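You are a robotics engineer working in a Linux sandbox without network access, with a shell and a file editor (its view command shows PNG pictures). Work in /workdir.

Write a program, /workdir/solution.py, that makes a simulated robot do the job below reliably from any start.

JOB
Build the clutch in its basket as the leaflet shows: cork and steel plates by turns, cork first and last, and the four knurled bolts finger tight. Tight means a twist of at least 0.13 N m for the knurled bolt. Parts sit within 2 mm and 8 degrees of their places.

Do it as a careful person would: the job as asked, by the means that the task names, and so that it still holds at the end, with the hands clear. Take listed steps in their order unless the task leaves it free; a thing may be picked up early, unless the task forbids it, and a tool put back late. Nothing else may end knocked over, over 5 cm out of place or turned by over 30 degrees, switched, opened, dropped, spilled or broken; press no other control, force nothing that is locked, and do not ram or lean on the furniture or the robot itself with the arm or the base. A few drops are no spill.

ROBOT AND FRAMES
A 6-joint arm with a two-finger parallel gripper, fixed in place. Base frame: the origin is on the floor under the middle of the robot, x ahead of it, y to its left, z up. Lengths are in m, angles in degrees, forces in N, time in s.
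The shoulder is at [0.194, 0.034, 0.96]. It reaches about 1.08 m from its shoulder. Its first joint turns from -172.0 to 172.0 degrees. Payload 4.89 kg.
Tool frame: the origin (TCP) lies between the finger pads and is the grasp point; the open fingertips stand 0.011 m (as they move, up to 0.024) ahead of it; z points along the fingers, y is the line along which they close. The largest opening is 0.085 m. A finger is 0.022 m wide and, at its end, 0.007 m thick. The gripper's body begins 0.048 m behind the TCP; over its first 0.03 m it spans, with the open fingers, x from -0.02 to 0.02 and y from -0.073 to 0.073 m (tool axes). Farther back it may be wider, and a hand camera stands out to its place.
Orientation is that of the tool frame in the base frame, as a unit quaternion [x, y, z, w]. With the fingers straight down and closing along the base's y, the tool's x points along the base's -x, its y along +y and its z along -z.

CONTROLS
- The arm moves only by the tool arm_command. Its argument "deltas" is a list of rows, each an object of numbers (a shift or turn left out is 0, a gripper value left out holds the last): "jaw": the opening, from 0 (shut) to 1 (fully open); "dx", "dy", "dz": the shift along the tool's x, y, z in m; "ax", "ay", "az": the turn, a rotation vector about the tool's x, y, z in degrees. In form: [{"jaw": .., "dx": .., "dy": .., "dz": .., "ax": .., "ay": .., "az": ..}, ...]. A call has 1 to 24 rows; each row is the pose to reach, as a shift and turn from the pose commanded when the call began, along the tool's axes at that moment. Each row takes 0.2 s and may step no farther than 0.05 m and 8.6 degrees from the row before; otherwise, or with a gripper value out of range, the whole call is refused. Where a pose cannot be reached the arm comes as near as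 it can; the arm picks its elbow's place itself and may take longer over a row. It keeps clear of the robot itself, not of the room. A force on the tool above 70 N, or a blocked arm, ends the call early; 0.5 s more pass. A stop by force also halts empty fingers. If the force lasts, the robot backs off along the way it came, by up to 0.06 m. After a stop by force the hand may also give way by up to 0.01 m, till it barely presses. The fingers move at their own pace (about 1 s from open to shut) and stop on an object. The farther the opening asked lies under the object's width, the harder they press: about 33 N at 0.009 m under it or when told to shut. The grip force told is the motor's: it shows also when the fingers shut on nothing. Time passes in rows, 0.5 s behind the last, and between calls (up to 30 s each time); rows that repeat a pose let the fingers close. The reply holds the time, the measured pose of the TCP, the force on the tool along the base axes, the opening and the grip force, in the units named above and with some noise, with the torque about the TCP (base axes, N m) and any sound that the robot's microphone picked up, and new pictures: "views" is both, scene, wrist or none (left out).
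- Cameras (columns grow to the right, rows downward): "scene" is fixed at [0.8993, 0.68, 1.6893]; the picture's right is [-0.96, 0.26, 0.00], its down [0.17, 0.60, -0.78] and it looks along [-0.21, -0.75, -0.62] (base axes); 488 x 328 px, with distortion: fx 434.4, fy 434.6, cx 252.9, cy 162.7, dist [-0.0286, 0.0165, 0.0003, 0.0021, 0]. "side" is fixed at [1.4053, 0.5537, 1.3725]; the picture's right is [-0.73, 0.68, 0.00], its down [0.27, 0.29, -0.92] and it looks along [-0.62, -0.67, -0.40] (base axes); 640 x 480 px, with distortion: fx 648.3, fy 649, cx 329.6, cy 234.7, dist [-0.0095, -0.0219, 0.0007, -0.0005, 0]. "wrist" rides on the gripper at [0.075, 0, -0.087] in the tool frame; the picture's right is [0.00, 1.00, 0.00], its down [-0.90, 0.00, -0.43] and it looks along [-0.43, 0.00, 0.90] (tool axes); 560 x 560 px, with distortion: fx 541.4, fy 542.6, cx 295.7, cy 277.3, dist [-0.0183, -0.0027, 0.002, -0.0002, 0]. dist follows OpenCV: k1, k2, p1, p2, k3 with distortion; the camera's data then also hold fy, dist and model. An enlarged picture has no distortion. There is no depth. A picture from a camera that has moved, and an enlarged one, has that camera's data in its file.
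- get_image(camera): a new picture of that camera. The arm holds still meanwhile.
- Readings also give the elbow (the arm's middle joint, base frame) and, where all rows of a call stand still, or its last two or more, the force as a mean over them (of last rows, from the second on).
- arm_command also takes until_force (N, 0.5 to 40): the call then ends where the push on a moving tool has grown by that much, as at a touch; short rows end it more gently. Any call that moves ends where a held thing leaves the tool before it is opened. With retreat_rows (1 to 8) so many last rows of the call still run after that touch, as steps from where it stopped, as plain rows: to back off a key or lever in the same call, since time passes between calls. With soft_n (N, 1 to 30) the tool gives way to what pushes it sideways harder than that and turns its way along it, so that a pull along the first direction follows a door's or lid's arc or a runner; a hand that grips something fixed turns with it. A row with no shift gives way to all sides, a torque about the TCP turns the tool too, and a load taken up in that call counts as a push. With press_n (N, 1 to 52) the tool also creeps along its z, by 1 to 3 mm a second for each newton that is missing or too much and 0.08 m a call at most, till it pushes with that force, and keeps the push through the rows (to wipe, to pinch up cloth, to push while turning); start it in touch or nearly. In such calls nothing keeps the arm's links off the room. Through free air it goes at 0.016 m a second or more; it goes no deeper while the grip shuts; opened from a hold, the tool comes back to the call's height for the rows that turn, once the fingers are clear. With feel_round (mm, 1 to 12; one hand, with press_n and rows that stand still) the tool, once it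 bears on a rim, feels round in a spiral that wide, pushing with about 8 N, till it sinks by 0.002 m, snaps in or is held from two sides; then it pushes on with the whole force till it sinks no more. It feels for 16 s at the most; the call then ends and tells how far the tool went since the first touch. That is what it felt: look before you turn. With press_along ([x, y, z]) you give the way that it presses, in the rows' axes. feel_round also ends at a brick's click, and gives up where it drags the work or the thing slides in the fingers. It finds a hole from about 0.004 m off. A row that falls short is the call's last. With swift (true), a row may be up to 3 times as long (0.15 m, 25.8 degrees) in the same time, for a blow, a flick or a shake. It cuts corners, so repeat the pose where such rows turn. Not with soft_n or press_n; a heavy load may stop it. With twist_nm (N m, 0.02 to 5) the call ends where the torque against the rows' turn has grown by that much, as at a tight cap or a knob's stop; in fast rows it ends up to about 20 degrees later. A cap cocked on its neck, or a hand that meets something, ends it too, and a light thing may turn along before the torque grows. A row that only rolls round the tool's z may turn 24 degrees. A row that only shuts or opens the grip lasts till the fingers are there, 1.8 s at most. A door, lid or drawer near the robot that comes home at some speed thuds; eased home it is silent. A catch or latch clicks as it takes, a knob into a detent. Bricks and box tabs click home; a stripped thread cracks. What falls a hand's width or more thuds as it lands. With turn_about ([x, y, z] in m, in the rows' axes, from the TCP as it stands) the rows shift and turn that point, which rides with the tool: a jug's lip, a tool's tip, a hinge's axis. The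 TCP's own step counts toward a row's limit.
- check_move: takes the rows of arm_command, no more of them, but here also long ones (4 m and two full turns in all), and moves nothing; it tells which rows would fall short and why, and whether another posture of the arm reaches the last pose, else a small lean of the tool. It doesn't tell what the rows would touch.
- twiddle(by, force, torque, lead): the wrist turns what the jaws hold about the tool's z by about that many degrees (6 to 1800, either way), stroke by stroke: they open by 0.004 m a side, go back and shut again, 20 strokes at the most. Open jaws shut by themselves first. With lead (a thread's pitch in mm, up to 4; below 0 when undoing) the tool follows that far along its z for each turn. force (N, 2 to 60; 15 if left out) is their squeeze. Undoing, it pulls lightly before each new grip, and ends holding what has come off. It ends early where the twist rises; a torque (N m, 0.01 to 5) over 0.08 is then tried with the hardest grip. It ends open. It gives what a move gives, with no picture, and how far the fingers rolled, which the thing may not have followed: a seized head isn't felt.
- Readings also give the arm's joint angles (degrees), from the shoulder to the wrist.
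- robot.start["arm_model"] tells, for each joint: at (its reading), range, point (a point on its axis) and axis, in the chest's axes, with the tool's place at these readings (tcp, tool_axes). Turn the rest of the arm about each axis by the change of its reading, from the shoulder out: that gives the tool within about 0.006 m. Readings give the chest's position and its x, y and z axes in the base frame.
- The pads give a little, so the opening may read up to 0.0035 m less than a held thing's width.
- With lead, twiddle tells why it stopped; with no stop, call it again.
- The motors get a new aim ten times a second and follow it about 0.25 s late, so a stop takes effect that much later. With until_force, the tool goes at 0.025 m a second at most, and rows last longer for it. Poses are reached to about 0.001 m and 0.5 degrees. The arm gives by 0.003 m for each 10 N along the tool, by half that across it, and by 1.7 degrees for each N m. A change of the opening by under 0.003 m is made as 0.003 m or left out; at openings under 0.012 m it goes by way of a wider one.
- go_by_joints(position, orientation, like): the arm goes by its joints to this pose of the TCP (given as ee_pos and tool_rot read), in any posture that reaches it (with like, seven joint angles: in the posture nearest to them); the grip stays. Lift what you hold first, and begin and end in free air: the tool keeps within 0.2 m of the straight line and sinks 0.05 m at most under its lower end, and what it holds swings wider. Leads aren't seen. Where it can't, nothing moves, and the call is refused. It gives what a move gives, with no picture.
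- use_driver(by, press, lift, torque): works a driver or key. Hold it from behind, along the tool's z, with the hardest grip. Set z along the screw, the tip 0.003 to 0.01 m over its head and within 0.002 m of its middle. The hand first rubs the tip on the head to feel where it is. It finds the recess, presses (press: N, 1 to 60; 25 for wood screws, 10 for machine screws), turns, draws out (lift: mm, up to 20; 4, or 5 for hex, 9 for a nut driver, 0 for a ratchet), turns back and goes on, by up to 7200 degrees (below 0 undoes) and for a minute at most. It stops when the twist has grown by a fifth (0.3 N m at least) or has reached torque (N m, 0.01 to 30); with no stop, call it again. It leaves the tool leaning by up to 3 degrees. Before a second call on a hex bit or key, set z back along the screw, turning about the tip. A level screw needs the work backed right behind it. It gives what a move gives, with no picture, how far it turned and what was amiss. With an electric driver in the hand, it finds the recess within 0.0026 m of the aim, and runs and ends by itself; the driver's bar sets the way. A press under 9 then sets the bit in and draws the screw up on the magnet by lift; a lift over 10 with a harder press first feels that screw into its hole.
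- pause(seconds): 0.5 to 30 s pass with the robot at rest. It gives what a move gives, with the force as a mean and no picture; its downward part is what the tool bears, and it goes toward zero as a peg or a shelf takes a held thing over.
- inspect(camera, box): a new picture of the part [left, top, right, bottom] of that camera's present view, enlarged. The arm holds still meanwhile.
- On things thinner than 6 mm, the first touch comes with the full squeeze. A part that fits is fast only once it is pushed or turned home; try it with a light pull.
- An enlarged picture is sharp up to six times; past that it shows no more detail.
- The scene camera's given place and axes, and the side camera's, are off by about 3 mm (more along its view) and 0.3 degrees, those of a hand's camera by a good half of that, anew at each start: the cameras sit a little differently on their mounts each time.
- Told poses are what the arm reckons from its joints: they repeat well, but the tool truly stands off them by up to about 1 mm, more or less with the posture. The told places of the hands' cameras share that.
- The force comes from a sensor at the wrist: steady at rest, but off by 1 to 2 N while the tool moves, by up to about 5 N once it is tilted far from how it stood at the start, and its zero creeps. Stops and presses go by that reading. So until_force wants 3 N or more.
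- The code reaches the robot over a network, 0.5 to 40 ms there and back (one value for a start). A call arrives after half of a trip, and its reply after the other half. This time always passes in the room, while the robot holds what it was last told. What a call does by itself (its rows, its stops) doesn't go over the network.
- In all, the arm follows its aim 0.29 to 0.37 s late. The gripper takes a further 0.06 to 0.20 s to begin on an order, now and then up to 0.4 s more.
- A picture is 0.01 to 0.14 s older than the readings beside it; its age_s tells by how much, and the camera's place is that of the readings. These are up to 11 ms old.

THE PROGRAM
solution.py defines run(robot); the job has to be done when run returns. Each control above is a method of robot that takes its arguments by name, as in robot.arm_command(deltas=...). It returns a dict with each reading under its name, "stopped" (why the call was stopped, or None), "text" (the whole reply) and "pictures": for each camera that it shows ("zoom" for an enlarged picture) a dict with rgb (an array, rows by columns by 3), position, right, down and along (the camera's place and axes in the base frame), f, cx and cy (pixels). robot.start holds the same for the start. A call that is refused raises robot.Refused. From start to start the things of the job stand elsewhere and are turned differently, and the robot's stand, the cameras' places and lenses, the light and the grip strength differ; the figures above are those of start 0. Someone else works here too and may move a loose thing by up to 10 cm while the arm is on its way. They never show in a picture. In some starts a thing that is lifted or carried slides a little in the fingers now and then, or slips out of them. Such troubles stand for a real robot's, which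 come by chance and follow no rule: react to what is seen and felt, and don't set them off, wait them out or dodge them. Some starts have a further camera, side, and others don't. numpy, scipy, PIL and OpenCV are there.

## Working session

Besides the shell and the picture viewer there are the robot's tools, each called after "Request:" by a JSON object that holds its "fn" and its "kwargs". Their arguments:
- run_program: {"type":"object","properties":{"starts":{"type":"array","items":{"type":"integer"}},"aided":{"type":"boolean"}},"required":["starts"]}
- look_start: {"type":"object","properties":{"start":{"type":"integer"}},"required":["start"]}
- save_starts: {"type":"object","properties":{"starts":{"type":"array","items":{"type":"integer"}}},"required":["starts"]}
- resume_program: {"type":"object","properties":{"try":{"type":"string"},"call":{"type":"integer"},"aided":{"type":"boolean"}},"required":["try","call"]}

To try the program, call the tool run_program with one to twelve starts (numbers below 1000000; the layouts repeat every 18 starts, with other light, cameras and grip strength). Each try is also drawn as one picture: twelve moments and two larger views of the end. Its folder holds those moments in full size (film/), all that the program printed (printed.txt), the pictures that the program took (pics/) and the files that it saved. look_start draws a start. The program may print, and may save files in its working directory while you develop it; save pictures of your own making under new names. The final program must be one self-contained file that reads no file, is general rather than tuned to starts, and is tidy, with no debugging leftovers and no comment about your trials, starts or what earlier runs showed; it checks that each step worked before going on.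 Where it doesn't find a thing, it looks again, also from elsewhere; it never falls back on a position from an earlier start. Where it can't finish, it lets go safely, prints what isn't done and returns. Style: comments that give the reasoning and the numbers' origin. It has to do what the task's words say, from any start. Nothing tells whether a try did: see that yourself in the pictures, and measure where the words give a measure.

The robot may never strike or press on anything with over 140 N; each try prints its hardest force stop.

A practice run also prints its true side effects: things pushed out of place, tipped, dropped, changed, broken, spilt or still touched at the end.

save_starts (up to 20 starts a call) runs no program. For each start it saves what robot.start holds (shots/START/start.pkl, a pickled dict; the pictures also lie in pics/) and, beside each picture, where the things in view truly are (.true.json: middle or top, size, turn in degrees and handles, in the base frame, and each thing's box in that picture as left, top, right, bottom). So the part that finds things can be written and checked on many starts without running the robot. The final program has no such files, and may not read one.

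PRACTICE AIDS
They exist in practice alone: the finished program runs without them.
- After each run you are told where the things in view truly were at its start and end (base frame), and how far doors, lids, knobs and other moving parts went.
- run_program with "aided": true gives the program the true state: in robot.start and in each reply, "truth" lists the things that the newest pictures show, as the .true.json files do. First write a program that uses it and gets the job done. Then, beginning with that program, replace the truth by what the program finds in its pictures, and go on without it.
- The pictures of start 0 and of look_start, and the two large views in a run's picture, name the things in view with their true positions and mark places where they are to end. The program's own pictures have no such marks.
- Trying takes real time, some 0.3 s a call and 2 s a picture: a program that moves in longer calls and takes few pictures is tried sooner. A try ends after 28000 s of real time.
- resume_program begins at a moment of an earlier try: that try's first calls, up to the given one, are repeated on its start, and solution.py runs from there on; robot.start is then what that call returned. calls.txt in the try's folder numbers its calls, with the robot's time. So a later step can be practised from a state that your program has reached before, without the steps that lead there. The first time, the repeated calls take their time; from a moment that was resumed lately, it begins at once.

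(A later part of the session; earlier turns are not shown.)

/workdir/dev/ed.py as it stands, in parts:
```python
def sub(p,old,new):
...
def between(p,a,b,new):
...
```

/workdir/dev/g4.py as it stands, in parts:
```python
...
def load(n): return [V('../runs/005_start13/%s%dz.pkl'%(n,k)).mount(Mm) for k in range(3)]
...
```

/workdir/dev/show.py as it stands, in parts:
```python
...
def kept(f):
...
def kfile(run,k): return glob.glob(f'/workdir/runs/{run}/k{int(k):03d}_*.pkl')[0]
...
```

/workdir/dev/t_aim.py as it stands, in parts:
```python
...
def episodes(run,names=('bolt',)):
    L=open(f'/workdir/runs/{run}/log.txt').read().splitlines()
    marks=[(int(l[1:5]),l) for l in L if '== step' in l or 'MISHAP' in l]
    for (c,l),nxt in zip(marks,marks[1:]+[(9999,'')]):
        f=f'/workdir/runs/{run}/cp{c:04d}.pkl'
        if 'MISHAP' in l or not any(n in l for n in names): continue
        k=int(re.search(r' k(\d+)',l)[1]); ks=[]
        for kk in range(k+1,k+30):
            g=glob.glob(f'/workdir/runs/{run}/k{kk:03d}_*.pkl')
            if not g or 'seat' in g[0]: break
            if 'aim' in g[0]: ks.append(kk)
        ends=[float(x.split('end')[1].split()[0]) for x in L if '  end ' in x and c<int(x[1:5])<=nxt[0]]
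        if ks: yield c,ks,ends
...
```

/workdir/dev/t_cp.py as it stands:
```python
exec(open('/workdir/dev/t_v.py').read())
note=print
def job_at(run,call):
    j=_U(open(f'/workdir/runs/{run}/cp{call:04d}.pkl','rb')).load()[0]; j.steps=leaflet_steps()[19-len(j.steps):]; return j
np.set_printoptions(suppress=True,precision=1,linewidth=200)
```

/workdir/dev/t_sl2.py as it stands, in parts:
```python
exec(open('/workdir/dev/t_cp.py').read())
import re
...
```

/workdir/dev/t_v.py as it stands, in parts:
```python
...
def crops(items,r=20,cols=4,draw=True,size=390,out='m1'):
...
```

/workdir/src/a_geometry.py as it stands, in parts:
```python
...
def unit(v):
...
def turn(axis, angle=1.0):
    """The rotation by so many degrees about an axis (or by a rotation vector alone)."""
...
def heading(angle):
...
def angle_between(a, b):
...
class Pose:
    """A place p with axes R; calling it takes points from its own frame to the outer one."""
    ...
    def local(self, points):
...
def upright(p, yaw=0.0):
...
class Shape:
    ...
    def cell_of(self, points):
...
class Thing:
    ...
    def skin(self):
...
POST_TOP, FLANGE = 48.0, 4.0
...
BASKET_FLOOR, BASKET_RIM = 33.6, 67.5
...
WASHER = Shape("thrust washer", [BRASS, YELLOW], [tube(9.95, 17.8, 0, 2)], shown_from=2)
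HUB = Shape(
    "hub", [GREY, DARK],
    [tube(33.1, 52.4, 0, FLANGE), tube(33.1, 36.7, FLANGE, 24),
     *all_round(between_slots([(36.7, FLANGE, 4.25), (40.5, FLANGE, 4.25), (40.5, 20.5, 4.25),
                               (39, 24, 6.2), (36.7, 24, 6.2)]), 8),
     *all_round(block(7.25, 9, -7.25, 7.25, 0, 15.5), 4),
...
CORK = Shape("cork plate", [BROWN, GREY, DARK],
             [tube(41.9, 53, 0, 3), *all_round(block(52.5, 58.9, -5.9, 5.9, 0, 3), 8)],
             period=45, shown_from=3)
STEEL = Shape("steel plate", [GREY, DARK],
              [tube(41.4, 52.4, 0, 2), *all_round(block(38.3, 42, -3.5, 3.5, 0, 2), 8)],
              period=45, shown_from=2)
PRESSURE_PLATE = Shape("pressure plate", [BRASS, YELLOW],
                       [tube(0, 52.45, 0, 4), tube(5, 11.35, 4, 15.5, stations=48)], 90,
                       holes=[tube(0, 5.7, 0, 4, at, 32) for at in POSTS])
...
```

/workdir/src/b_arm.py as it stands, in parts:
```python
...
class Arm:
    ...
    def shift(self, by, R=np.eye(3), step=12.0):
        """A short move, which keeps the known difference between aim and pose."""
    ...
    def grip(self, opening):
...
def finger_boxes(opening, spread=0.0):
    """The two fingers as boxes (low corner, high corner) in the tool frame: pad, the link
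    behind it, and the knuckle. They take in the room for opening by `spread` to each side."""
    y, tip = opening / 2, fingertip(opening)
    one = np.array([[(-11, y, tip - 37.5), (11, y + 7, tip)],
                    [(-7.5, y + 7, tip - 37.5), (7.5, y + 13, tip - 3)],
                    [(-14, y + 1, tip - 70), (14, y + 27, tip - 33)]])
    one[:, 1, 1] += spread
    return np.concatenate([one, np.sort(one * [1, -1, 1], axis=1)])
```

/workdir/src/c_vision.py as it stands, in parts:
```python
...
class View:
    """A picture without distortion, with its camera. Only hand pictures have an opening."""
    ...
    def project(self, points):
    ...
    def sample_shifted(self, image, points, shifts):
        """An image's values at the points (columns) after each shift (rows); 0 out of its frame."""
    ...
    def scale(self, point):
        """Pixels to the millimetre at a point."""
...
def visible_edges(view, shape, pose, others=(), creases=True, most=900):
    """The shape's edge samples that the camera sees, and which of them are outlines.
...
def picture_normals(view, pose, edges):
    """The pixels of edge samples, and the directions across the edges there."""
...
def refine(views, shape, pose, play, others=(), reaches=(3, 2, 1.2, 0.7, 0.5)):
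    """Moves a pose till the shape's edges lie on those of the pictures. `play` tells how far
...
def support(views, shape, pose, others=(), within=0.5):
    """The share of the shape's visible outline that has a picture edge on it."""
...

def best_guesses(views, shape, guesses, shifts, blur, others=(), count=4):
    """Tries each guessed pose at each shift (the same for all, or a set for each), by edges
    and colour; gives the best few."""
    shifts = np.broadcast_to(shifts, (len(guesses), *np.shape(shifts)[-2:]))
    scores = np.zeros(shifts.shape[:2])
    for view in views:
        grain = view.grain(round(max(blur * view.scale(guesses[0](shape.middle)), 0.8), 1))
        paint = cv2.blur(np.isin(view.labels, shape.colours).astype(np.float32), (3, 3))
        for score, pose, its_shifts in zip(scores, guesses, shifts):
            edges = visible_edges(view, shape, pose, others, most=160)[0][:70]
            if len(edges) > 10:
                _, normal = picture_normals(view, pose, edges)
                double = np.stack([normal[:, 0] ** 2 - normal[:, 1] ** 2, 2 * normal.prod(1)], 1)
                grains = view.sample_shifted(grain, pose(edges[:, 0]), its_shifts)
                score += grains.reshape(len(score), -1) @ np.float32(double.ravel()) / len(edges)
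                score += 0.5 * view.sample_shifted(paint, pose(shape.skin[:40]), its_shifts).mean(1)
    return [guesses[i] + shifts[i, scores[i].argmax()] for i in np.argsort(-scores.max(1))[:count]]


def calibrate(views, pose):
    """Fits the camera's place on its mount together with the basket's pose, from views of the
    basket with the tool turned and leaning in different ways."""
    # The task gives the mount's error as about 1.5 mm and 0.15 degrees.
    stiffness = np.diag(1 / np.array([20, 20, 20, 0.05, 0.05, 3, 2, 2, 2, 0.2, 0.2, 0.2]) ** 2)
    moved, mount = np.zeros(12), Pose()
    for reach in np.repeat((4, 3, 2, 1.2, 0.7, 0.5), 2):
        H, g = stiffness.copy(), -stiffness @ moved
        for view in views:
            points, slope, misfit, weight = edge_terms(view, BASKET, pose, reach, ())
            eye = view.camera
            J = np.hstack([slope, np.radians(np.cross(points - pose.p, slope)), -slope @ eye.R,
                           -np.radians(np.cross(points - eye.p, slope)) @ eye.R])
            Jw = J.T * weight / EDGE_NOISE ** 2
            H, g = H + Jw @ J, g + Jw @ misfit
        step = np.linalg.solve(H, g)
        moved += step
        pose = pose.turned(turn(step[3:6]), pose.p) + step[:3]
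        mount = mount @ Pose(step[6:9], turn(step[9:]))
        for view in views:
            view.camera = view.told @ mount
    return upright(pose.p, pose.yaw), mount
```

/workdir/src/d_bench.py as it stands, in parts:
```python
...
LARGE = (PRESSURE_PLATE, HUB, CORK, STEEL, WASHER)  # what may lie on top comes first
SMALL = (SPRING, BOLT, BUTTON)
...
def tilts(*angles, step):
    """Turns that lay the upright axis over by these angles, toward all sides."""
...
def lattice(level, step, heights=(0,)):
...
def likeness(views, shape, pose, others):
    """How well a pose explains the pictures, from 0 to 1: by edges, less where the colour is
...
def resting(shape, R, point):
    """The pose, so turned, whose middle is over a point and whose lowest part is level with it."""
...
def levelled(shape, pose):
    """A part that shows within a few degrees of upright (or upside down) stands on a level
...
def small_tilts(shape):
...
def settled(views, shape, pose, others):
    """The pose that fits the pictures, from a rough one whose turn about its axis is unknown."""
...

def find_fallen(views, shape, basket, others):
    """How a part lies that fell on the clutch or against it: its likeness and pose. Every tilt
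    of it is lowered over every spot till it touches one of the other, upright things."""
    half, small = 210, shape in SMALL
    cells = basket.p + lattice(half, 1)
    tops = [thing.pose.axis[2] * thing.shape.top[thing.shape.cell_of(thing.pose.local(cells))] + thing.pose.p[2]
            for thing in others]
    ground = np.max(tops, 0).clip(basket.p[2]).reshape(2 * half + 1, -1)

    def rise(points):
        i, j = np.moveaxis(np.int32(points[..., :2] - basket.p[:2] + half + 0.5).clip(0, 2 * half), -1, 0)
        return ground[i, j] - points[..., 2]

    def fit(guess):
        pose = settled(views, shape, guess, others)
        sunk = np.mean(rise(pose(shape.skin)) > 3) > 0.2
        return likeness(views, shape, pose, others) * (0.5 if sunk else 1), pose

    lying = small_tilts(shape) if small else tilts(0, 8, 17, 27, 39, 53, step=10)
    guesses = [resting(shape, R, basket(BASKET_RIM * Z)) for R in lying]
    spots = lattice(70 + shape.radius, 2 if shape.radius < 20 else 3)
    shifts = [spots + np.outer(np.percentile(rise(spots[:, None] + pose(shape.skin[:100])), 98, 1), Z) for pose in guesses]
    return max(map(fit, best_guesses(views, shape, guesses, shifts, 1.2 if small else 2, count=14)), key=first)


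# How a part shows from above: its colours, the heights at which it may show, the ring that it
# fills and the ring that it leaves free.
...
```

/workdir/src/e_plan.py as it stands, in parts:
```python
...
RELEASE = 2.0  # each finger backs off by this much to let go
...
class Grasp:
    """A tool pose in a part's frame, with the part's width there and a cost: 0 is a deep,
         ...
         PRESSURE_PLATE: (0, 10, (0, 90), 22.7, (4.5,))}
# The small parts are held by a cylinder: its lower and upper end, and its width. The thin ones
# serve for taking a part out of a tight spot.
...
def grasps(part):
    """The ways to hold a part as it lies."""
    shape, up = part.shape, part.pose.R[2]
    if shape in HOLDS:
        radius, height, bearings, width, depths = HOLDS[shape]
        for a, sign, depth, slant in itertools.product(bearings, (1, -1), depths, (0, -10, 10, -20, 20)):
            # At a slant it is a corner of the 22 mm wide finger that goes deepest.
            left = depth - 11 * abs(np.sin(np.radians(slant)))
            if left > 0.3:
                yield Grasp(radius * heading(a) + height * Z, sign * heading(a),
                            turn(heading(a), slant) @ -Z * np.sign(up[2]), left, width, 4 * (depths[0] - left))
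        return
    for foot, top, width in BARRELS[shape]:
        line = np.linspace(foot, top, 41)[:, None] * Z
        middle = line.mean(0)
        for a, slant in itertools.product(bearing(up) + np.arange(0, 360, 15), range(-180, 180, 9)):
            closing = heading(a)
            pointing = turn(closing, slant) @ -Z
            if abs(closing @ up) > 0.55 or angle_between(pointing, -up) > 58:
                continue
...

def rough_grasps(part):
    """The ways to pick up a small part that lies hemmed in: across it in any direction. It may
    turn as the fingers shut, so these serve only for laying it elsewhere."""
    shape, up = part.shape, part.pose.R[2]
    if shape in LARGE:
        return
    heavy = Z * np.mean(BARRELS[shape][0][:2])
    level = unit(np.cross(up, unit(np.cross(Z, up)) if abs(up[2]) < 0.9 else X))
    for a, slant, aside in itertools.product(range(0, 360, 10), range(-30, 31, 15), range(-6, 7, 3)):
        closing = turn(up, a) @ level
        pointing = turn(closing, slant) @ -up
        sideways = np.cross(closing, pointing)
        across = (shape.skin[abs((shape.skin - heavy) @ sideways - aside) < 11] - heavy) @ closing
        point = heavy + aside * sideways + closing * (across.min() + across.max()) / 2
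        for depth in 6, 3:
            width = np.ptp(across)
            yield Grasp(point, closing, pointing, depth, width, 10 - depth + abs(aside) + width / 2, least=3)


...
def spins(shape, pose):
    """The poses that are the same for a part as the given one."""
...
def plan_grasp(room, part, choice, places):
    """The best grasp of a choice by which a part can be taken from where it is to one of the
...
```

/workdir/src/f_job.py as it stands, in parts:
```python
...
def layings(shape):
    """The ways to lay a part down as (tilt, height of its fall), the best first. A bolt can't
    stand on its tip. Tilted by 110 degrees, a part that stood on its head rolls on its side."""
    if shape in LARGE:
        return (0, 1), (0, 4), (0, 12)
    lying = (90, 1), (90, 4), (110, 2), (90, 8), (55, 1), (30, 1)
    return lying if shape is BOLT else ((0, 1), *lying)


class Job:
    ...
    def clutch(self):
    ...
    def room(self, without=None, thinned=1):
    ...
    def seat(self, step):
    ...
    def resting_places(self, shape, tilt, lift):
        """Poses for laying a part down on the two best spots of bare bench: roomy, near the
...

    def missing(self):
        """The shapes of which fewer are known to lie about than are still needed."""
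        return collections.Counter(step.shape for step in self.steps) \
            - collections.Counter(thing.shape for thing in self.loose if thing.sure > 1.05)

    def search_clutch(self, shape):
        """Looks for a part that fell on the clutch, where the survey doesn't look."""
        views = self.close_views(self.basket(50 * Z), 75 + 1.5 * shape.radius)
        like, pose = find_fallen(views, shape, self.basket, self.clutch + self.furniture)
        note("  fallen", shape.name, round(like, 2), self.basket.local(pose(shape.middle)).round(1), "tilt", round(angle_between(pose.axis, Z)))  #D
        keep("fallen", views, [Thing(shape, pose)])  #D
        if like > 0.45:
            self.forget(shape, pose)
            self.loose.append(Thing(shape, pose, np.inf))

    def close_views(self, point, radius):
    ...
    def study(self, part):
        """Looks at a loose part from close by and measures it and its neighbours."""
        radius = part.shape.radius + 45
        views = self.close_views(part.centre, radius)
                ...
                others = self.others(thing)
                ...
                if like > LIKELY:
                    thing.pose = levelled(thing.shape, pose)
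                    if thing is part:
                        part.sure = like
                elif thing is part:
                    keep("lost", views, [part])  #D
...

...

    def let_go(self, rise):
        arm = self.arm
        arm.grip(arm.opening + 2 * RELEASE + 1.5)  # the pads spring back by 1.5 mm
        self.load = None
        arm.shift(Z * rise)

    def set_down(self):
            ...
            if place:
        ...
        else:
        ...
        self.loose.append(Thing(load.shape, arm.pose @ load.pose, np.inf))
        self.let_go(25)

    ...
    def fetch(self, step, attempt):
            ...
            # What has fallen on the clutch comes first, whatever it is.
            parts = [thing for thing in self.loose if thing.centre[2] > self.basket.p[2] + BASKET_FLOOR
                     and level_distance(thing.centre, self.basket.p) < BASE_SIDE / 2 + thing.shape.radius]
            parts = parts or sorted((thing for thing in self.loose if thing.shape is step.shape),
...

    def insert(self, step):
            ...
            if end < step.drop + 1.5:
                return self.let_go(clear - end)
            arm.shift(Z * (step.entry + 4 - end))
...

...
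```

Request:
{"fn": "run_program", "kwargs": {"starts": [0]}}

```text
start 0: the program ran to its end; ended at 13 s after 9 calls; force stops 0; side effects: none; picture: runs/030_start0/film.png
truly, at the start (base frame, m): thrust washer middle [0.736, -0.545, 0.759], turned -135.0 degrees; clutch hub middle [0.475, -0.412, 0.764], turned 167.0 degrees; pressure plate middle [0.394, -0.767, 0.766], turned -157.0 degrees; cork plate middle [0.691, -0.177, 0.759], turned -135.0 degrees; steel plate middle [0.384, -0.554, 0.759], turned -135.0 degrees; cork plate middle [0.585, -0.283, 0.759], turned -135.0 degrees; steel plate middle [0.278, -0.66, 0.759], turned -135.0 degrees; cork plate middle [0.793, -0.279, 0.759], turned -135.0 degrees; steel plate middle [0.486, -0.655, 0.759], turned -135.0 degrees; cork plate middle [0.687, -0.385, 0.759], turned -135.0 degrees; thrust button middle [0.351, -0.644, 0.758], turned -61.0 degrees; clutch spring middle [0.872, -0.1, 0.752], turned -84.0 degrees; clutch spring middle [0.74, -0.073, 0.752], turned 120.0 degrees; clutch spring middle [0.959, -0.333, 0.752], turned 38.0 degrees; clutch spring middle [0.819, -0.053, 0.752], turned -172.0 degrees; knurled bolt middle [0.136, -0.811, 0.749], turned -135.0 degrees
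truly, at the end (base frame, m): thrust washer middle [0.736, -0.545, 0.759], turned -135.0 degrees; clutch hub middle [0.475, -0.412, 0.764], turned 167.0 degrees; pressure plate middle [0.394, -0.767, 0.766], turned -157.0 degrees; cork plate middle [0.691, -0.177, 0.759], turned -135.0 degrees; steel plate middle [0.384, -0.554, 0.759], turned -135.0 degrees; cork plate middle [0.585, -0.283, 0.759], turned -135.0 degrees; steel plate middle [0.278, -0.66, 0.759], turned -135.0 degrees; cork plate middle [0.793, -0.279, 0.759], turned -135.0 degrees; steel plate middle [0.486, -0.655, 0.759], turned -135.0 degrees; cork plate middle [0.687, -0.385, 0.759], turned -135.0 degrees; thrust button middle [0.351, -0.644, 0.758], turned -61.0 degrees; clutch spring middle [0.872, -0.1, 0.752], turned -84.0 degrees; clutch spring middle [0.74, -0.073, 0.752], turned 120.0 degrees; clutch spring middle [0.959, -0.333, 0.752], turned 38.0 degrees; clutch spring middle [0.819, -0.053, 0.752], turned -172.0 degrees; knurled bolt middle [0.136, -0.811, 0.749], turned -135.0 degrees
steps left 19
```

```bash
cd /workdir && cat > /tmp/t.py <<'EOF'
exec(open('/workdir/dev/t_v.py').read())
ims=[]
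for z,p,R,op in pickle.load(open('/workdir/runs/030_start0/fing.pkl','rb')):
    v=View(z); tool=Pose(p,R); k=700/v.rgb.shape[0]
    im=cv2.resize(bgr(v),None,fx=k,fy=k,interpolation=cv2.INTER_CUBIC)
    im=np.uint8(255*(im/255)**0.55)
    for lo,hi in finger_boxes(op):
        if len(ims)<2: pts=[(0,lo[1],lo[2]),(0,hi[1],lo[2]),(0,hi[1],hi[2]),(0,lo[1],hi[2])]
        else: pts=[(lo[0],0,lo[2]),(hi[0],0,lo[2]),(hi[0],0,hi[2]),(lo[0],0,hi[2])]
        cv2.polylines(im,[np.int32(v.project(tool(pts))*k*16)],True,(255,0,255),1,cv2.LINE_AA,4)
    print(op,v.scale(p)*k); ims.append(im)
cv2.imwrite('/workdir/pics/m1.png',np.hstack(ims))
EOF
python3 /tmp/t.py
```

```text
36.5 4.526289301038891
14.5 4.526289301038891
36.5 4.527491312543016
```

View /workdir/pics/m1.png

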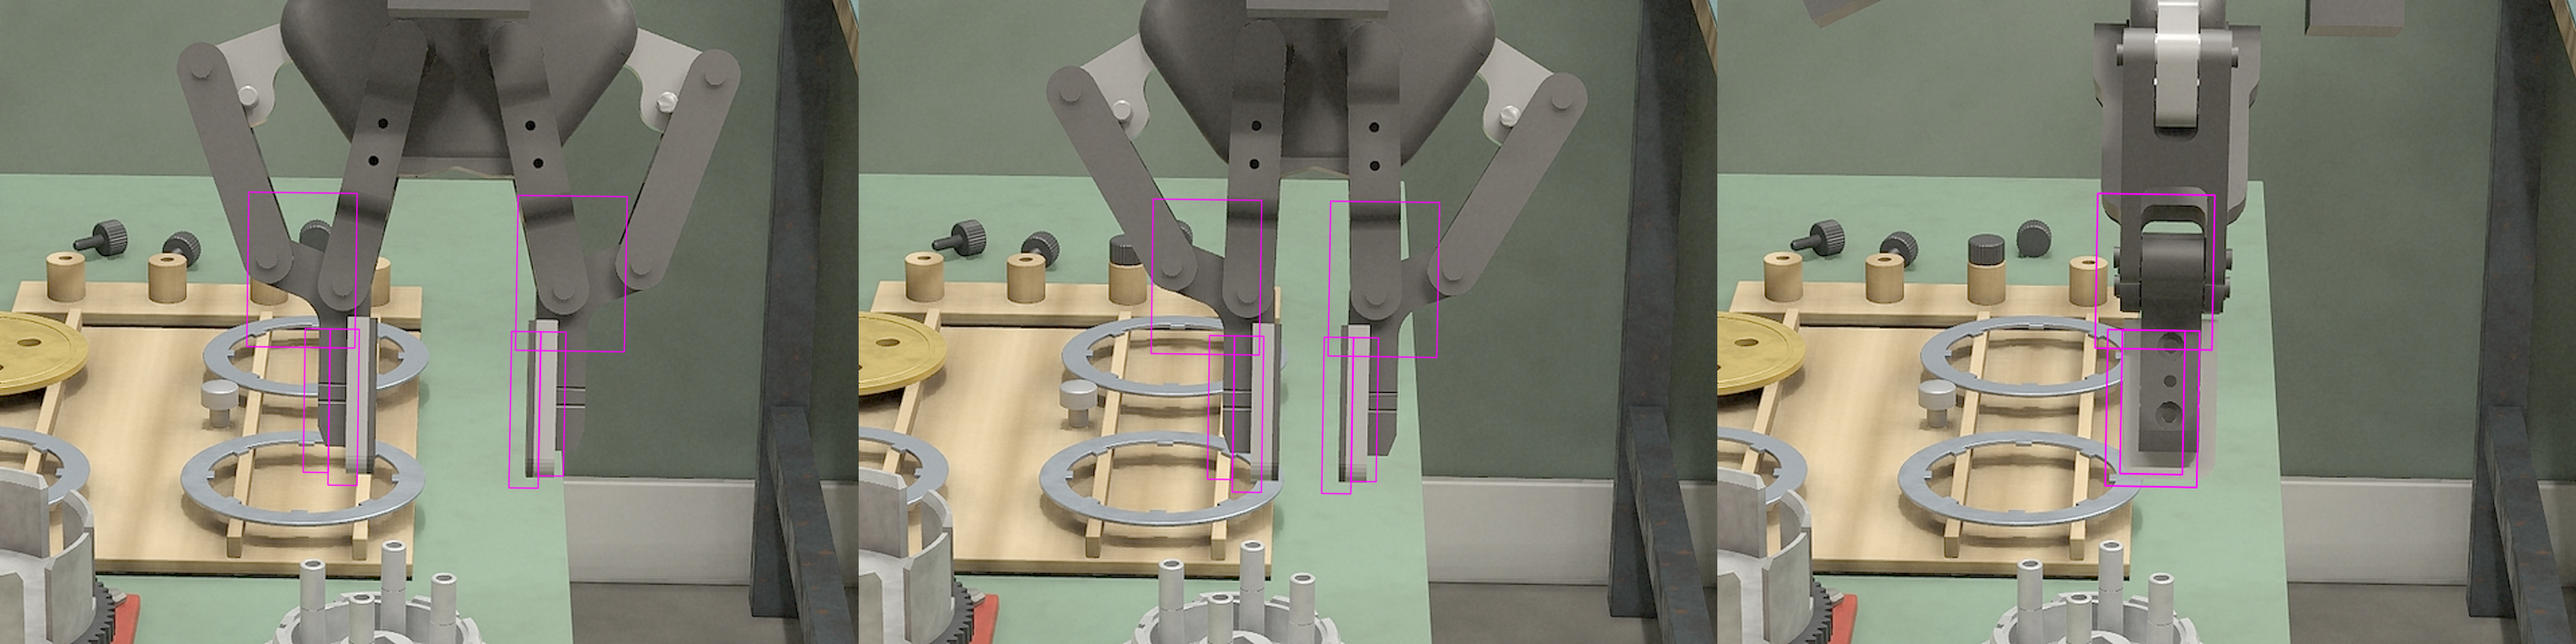

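```bash
cd /workdir && cat > /tmp/e.py <<'EOF'
exec(open('/workdir/dev/ed.py').read())
sub('src/b_arm.py','''                    [(-7.5, y + 7, tip - 37.5), (7.5, y + 13, tip - 3)],
                    [(-14, y + 1, tip - 70), (14, y + 27, tip - 33)]])''','''                    [(-7.5, y + 7, tip - 38.5), (7.5, y + 13.5, tip - 3)],
                    [(-14, y + 1, tip - 70), (14, y + 31, tip - 38.5)]])''')
between('src/c_vision.py','def best_guesses(','def calibrate(','''def best_guesses(views, shape, guesses, shifts, blur, others=(), count=4):
    """Tries each guessed pose at each shift, by edges and colour; gives the best few.
    `shifts` may also be a function that gives them for a pose."""
    maps = [(view, view.grain(round(max(blur * view.scale(guesses[0](shape.middle)), 0.8), 1)),
             cv2.blur(np.isin(view.labels, shape.colours).astype(np.float32), (3, 3))) for view in views]

    def at_its_best(pose):
        tried = shifts(pose) if callable(shifts) else shifts
        score = np.zeros(len(tried))
        for view, grain, paint in maps:
            edges = visible_edges(view, shape, pose, others, most=160)[0][:70]
            if len(edges) > 10:
                _, normal = picture_normals(view, pose, edges)
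                double = np.stack([normal[:, 0] ** 2 - normal[:, 1] ** 2, 2 * normal.prod(1)], 1)
                grains = view.sample_shifted(grain, pose(edges[:, 0]), tried)
                score += grains.reshape(len(score), -1) @ np.float32(double.ravel()) / len(edges)
                score += 0.5 * view.sample_shifted(paint, pose(shape.skin[:40]), tried).mean(1)
        return -score.max(), pose + tried[score.argmax()]
    return [pose for _, pose in sorted(map(at_its_best, guesses), key=first)[:count]]


''')
between('src/d_bench.py','def find_fallen(','# How a part shows from above','''def find_fallen(views, shape, clutch, furniture, loose):
    """How a part lies that fell on the clutch or against it: its likeness and pose. Every tilt
    of it is lowered over every spot that has no known part, till it touches something."""
    half, basket = 210, clutch[0].pose
    cells = basket.p + lattice(half, 1)
    tops = [thing.shape.top[thing.shape.cell_of(thing.pose.local(cells))] + thing.pose.p[2] for thing in clutch + furniture]
    ground = np.max(tops, 0).clip(basket.p[2]).reshape(2 * half + 1, -1)
    spots = lattice(65 + shape.radius, 2 if shape.radius < 20 else 3)
    for thing in loose:
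        if thing.shape is shape:
            spots = spots[np.linalg.norm((basket.p + spots - thing.centre)[:, :2], axis=1) > shape.radius / 2]

    def rise(points):
        i, j = np.moveaxis(np.int32(points[..., :2] - basket.p[:2] + half + 0.5).clip(0, 2 * half), -1, 0)
        return ground[i, j] - points[..., 2]

    def lowered(pose):
        return spots + np.outer(np.partition(rise(spots[:, None] + pose(shape.skin[:100])), -3)[:, -3], Z)

    def fit(guess):
        pose = settled(views, shape, guess, clutch)
        sunk = np.mean(rise(pose(shape.skin)) > 3) > 0.2
        return likeness(views, shape, pose, clutch) * (0.5 if sunk else 1), pose

    if shape is HUB:  # its posts and splines show too much for their turn to be left open
        lying = [R @ turn(Z, a) for R in tilts(0, 8, 17, 27, 39, step=10) for a in range(0, 90, 10)]
    else:
        lying = small_tilts(shape) if shape in SMALL else tilts(0, 8, 17, 27, 37, 47, 57, 67, 77, step=10)
    guesses = [resting(shape, R, basket(BASKET_RIM * Z)) for R in lying]
    return max(map(fit, best_guesses(views, shape, guesses, lowered, 1.2 if shape in SMALL else 2, count=14)), key=first)


''')
sub('src/f_job.py','find_fallen(views, shape, self.basket, self.clutch + self.furniture)','find_fallen(views, shape, self.clutch, self.furniture, self.known())')
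between('src/f_job.py','    def missing(self):','    def search_clutch','''    def known(self):
        """The loose parts that are beyond doubt."""
        return [thing for thing in self.loose if thing.sure > 1.05]

    def missing(self):
        """The shapes of which fewer are known to lie about than are still needed."""
        return collections.Counter(step.shape for step in self.steps) \\
            - collections.Counter(thing.shape for thing in self.known())

''')
sub('src/f_job.py','''                    thing.pose = levelled(thing.shape, pose)
                    if thing is part:
                        part.sure = like
''','''                    thing.pose = levelled(thing.shape, pose)
''')
sub('src/e_plan.py','''        for a, sign, depth, slant in itertools.product(bearings, (1, -1), depths, (0, -10, 10, -20, 20)):
            # At a slant it is a corner of the 22 mm wide finger that goes deepest.
            left = depth - 11 * abs(np.sin(np.radians(slant)))
            if left > 0.3:
                yield Grasp(radius * heading(a) + height * Z, sign * heading(a),
                            turn(heading(a), slant) @ -Z * np.sign(up[2]), left, width, 4 * (depths[0] - left))
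''','''        ways = [(slant, 0) for slant in (0, -10, 10, -20, 20)] + [(0, -6), (0, 6)]
        for a, sign, depth, (slant, aside) in itertools.product(bearings, (1, -1), depths, ways):
            # At a slant it is a corner of the 22 mm wide finger that goes deepest.
            left = depth - 11 * abs(np.sin(np.radians(slant)))
            if left > 0.3:
                yield Grasp(radius * heading(a) + aside * heading(a + 90) + height * Z, sign * heading(a),
                            turn(heading(a), slant) @ -Z * np.sign(up[2]), left, width,
                            4 * (depths[0] - left) + 2 * abs(aside))
''')
between('src/e_plan.py','def rough_grasps(','''    heavy = Z *''','''def rough_grasps(part):
    """Holds that serve only for laying a part elsewhere. A large one that stands steeply is
    pinched by the faces of its rim. A small one that lies hemmed in is taken across in any
    direction, though it may turn as the fingers shut."""
    shape, up = part.shape, part.pose.R[2]
    if shape in LARGE:
        radius, thickness = RIMS[shape]
        for a, sign, slant in itertools.product(range(0, 360, 15), (1, -1), range(-30, 31, 15)):
            yield Grasp(radius * heading(a) + Z * thickness / 2, sign * Z, -heading(a + slant), 9, thickness, abs(slant) / 5)
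        return
''')
sub('src/e_plan.py','''# The small parts are held by a cylinder''','''# Radius and thickness of their outer rims.
RIMS = {WASHER: (17.8, 2), HUB: (52.4, FLANGE), CORK: (53, 3), STEEL: (52.4, 2), PRESSURE_PLATE: (52.4, 4)}
# The small parts are held by a cylinder''')
sub('src/f_job.py','return (0, 1), (0, 4), (0, 12)','return (0, 1), (0, 4), (0, 12), (30, 1), (45, 1)')
sub('src/f_job.py','''    def let_go(self, rise):
        arm = self.arm
        arm.grip(arm.opening + 2 * RELEASE + 1.5)  # the pads spring back by 1.5 mm
        self.load = None
        arm.shift(Z * rise)''','''    def let_go(self, away):
        arm = self.arm
        arm.grip(arm.opening + 2 * RELEASE + 1.5)  # the pads spring back by 1.5 mm
        self.load = None
        arm.shift(away)''')
sub('src/f_job.py','''np.inf))
        self.let_go(25)''','''np.inf))
        self.let_go(25 * unit(Z - 2 * arm.pose.axis))''')
sub('src/f_job.py','return self.let_go(clear - end)','return self.let_go(Z * (clear - end))')
sub('src/f_job.py','self.let_go(25)','self.let_go(25 * Z)')
sub('src/f_job.py','self.basket.p[2] + BASKET_FLOOR\n','self.basket.p[2] + BASKET_FLOOR - 4\n')
EOF
python3 /tmp/e.py && python3 dev/build.py && cat > dev/t_fall.py <<'EOF'
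exec(open('/workdir/dev/t_cp.py').read())
import time,re,os
note=lambda *a:0
items=[]
for arg in sys.argv[1:]:
    run,k=arg.split(':'); f=kfile(run,k); views,(t,)=kept(f)
    L=open(f'/workdir/runs/{run}/log.txt').read().splitlines()
    n=[g for g in sorted(glob.glob(f'/workdir/runs/{run}/*fallen*'))].index(f)
    call=int([l for l in L if '  fallen' in l][n][1:5])
    cps=[int(g[-8:-4]) for g in sorted(glob.glob(f'/workdir/runs/{run}/cp*'))]
    job=job_at(run,max(c for c in cps if c<call))
    t0=time.time(); like,pose=find_fallen(views,t.shape,job.clutch,job.furniture,job.loose); t1=time.time()
    part=Thing(t.shape,pose); out=''
    if like>0.45:
        step=job.steps[0]; job.loose.append(part); room=job.room(part)
        plan=plan_grasp(room,part,grasps(part),spins(step.shape,job.seat(step)+step.drop*Z)); out='direct'
        for ch,lay in [] if plan else itertools.product((list(grasps(part)),list(rough_grasps(part))),layings(part.shape)):
            plan=plan_grasp(room,part,ch,job.resting_places(part.shape,*lay)); out=lay
            if plan: break
        out=(out,plan and (plan[0].width,plan[1],round(plan[0].cost,1),round(angle_between((pose@plan[0].tool).axis,-Z))))
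    print(arg,t.shape.name,round(like,2),job.basket.local(part.centre),'tilt',round(angle_between(pose.axis,Z)),f'{t1-t0:.0f}s {time.time()-t1:.0f}s',out,flush=True)
    items.append((views[0],part))
crops(items,r=105)
EOF
python3 dev/t_fall.py 029_start21:6 029_start24:6 029_start22:11 029_start22:14 029_start26:11 029_start27:11 029_start25:31 029_start29:34
```

```text
029_start21:6 thrust washer 0.88 [-28.2  -8.6  34.3] tilt 4 12s 5s ((45, 1), None)
029_start24:6 thrust washer 0.94 [-21.4 -17.7  33.6] tilt 2 11s 5s ((45, 1), None)
029_start22:11 hub 0.59 [38.3 -2.7 88.8] tilt 2 33s 0s ('direct', (61.8, 4.5, np.float64(0.0), 2))
029_start22:14 hub 0.54 [38.4 -2.6 87.9] tilt 2 33s 0s ('direct', (61.8, 4.5, np.float64(0.0), 2))
029_start26:11 hub 0.59 [ 6.3 -2.  71.6] tilt 17 33s 0s ('direct', (61.8, 4.5, np.float64(0.0), 17))
029_start27:11 hub 0.38 [35.6 10.5 85.9] tilt 5 33s 0s 
029_start25:31 steel plate 0.41 [38.4 65.5 34.9] tilt 48 12s 0s 
029_start29:34 cork plate 0.41 [-0.2  0.1 64.9] tilt 1 13s 0s 
```

View /workdir/pics/m1.png

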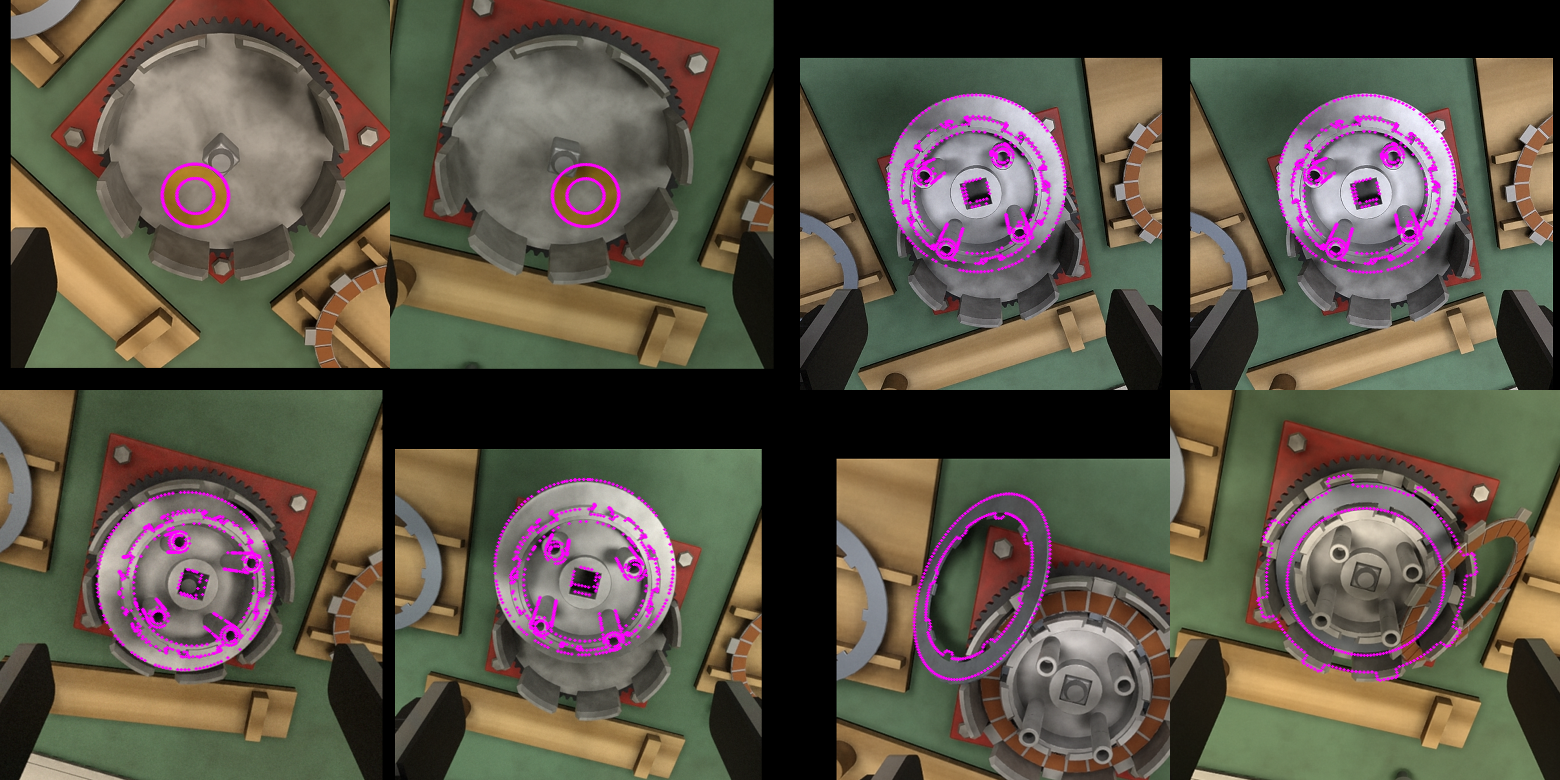

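```bash
cd /workdir && cat > /tmp/t.py <<'EOF'
exec(open('/workdir/dev/t_cp.py').read())
items=[]
for run,k,cp,shape,c in (('029_start25',31,164,STEEL,(453,-474,780)),('029_start29',34,225,CORK,(567,-412,783)),('029_start27',11,76,HUB,None)):
    views,_=kept(kfile(run,k)); job=job_at(run,cp)
    if c:
        gs=[Pose(np.array(c,float),R) for R in tilts(37,47,57,67,77,step=5)]
        pose,=best_guesses(views,shape,gs,lattice(2,2,(-2,0,2)),2,(),1)
    else: pose=upright([565,-367,808],47)
    pose=settled(views,shape,pose,job.clutch)
    for i in range(3):
        print(run,job.basket.local(pose(shape.middle)),round(angle_between(pose.axis,Z)),[round(support([v],shape,pose,job.clutch),2) for v in views],round(likeness(views,shape,pose,job.clutch),2))
        pose=refine(views,shape,pose,(3,4,4,4),job.clutch,(2,1.2,0.7))
    p=pose(shape.skin); r=np.max([t.shape.top[t.shape.cell_of(t.pose.local(p))]+t.pose.p[2] for t in job.clutch+job.furniture],0).clip(job.basket.p[2])-p[:,2]
    print(np.percentile(r,[50,75,85,90,95,98,100]))
    items+=[(v,Thing(shape,pose),job.clutch) for v in views]
crops(items,r=90,cols=3,size=480)
EOF
python3 /tmp/t.py
```

```text
029_start25 [38.  65.3 37.1] 49 [0.56, 0.31] 0.44
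029_start25 [37.9 65.3 38. ] 49 [0.71, 0.42] 0.57
029_start25 [38.  65.  39.2] 49 [0.76, 0.67] 0.73
[-25.8 -13.3  -7.8  -5.7  -3.2  -1.3   1. ]
029_start29 [  2.3 -61.5  43.7] 46 [0.77, 0.79] 0.79
029_start29 [  2.3 -61.5  43.7] 46 [0.77, 0.78] 0.79
029_start29 [  2.3 -61.5  43.7] 46 [0.77, 0.78] 0.79
[-22.5 -13.8 -11.1  -9.1  -6.5  -4.   19.5]
029_start27 [36.  10.7 90.4] 0 [0.71, 0.58] 0.65
029_start27 [36.  10.8 91.3] 0 [0.71, 0.65] 0.69
029_start27 [36.  10.8 91.3] 0 [0.71, 0.66] 0.69
[-47.6 -37.7 -33.7 -33.3 -18.3  -6.6   0.2]
```

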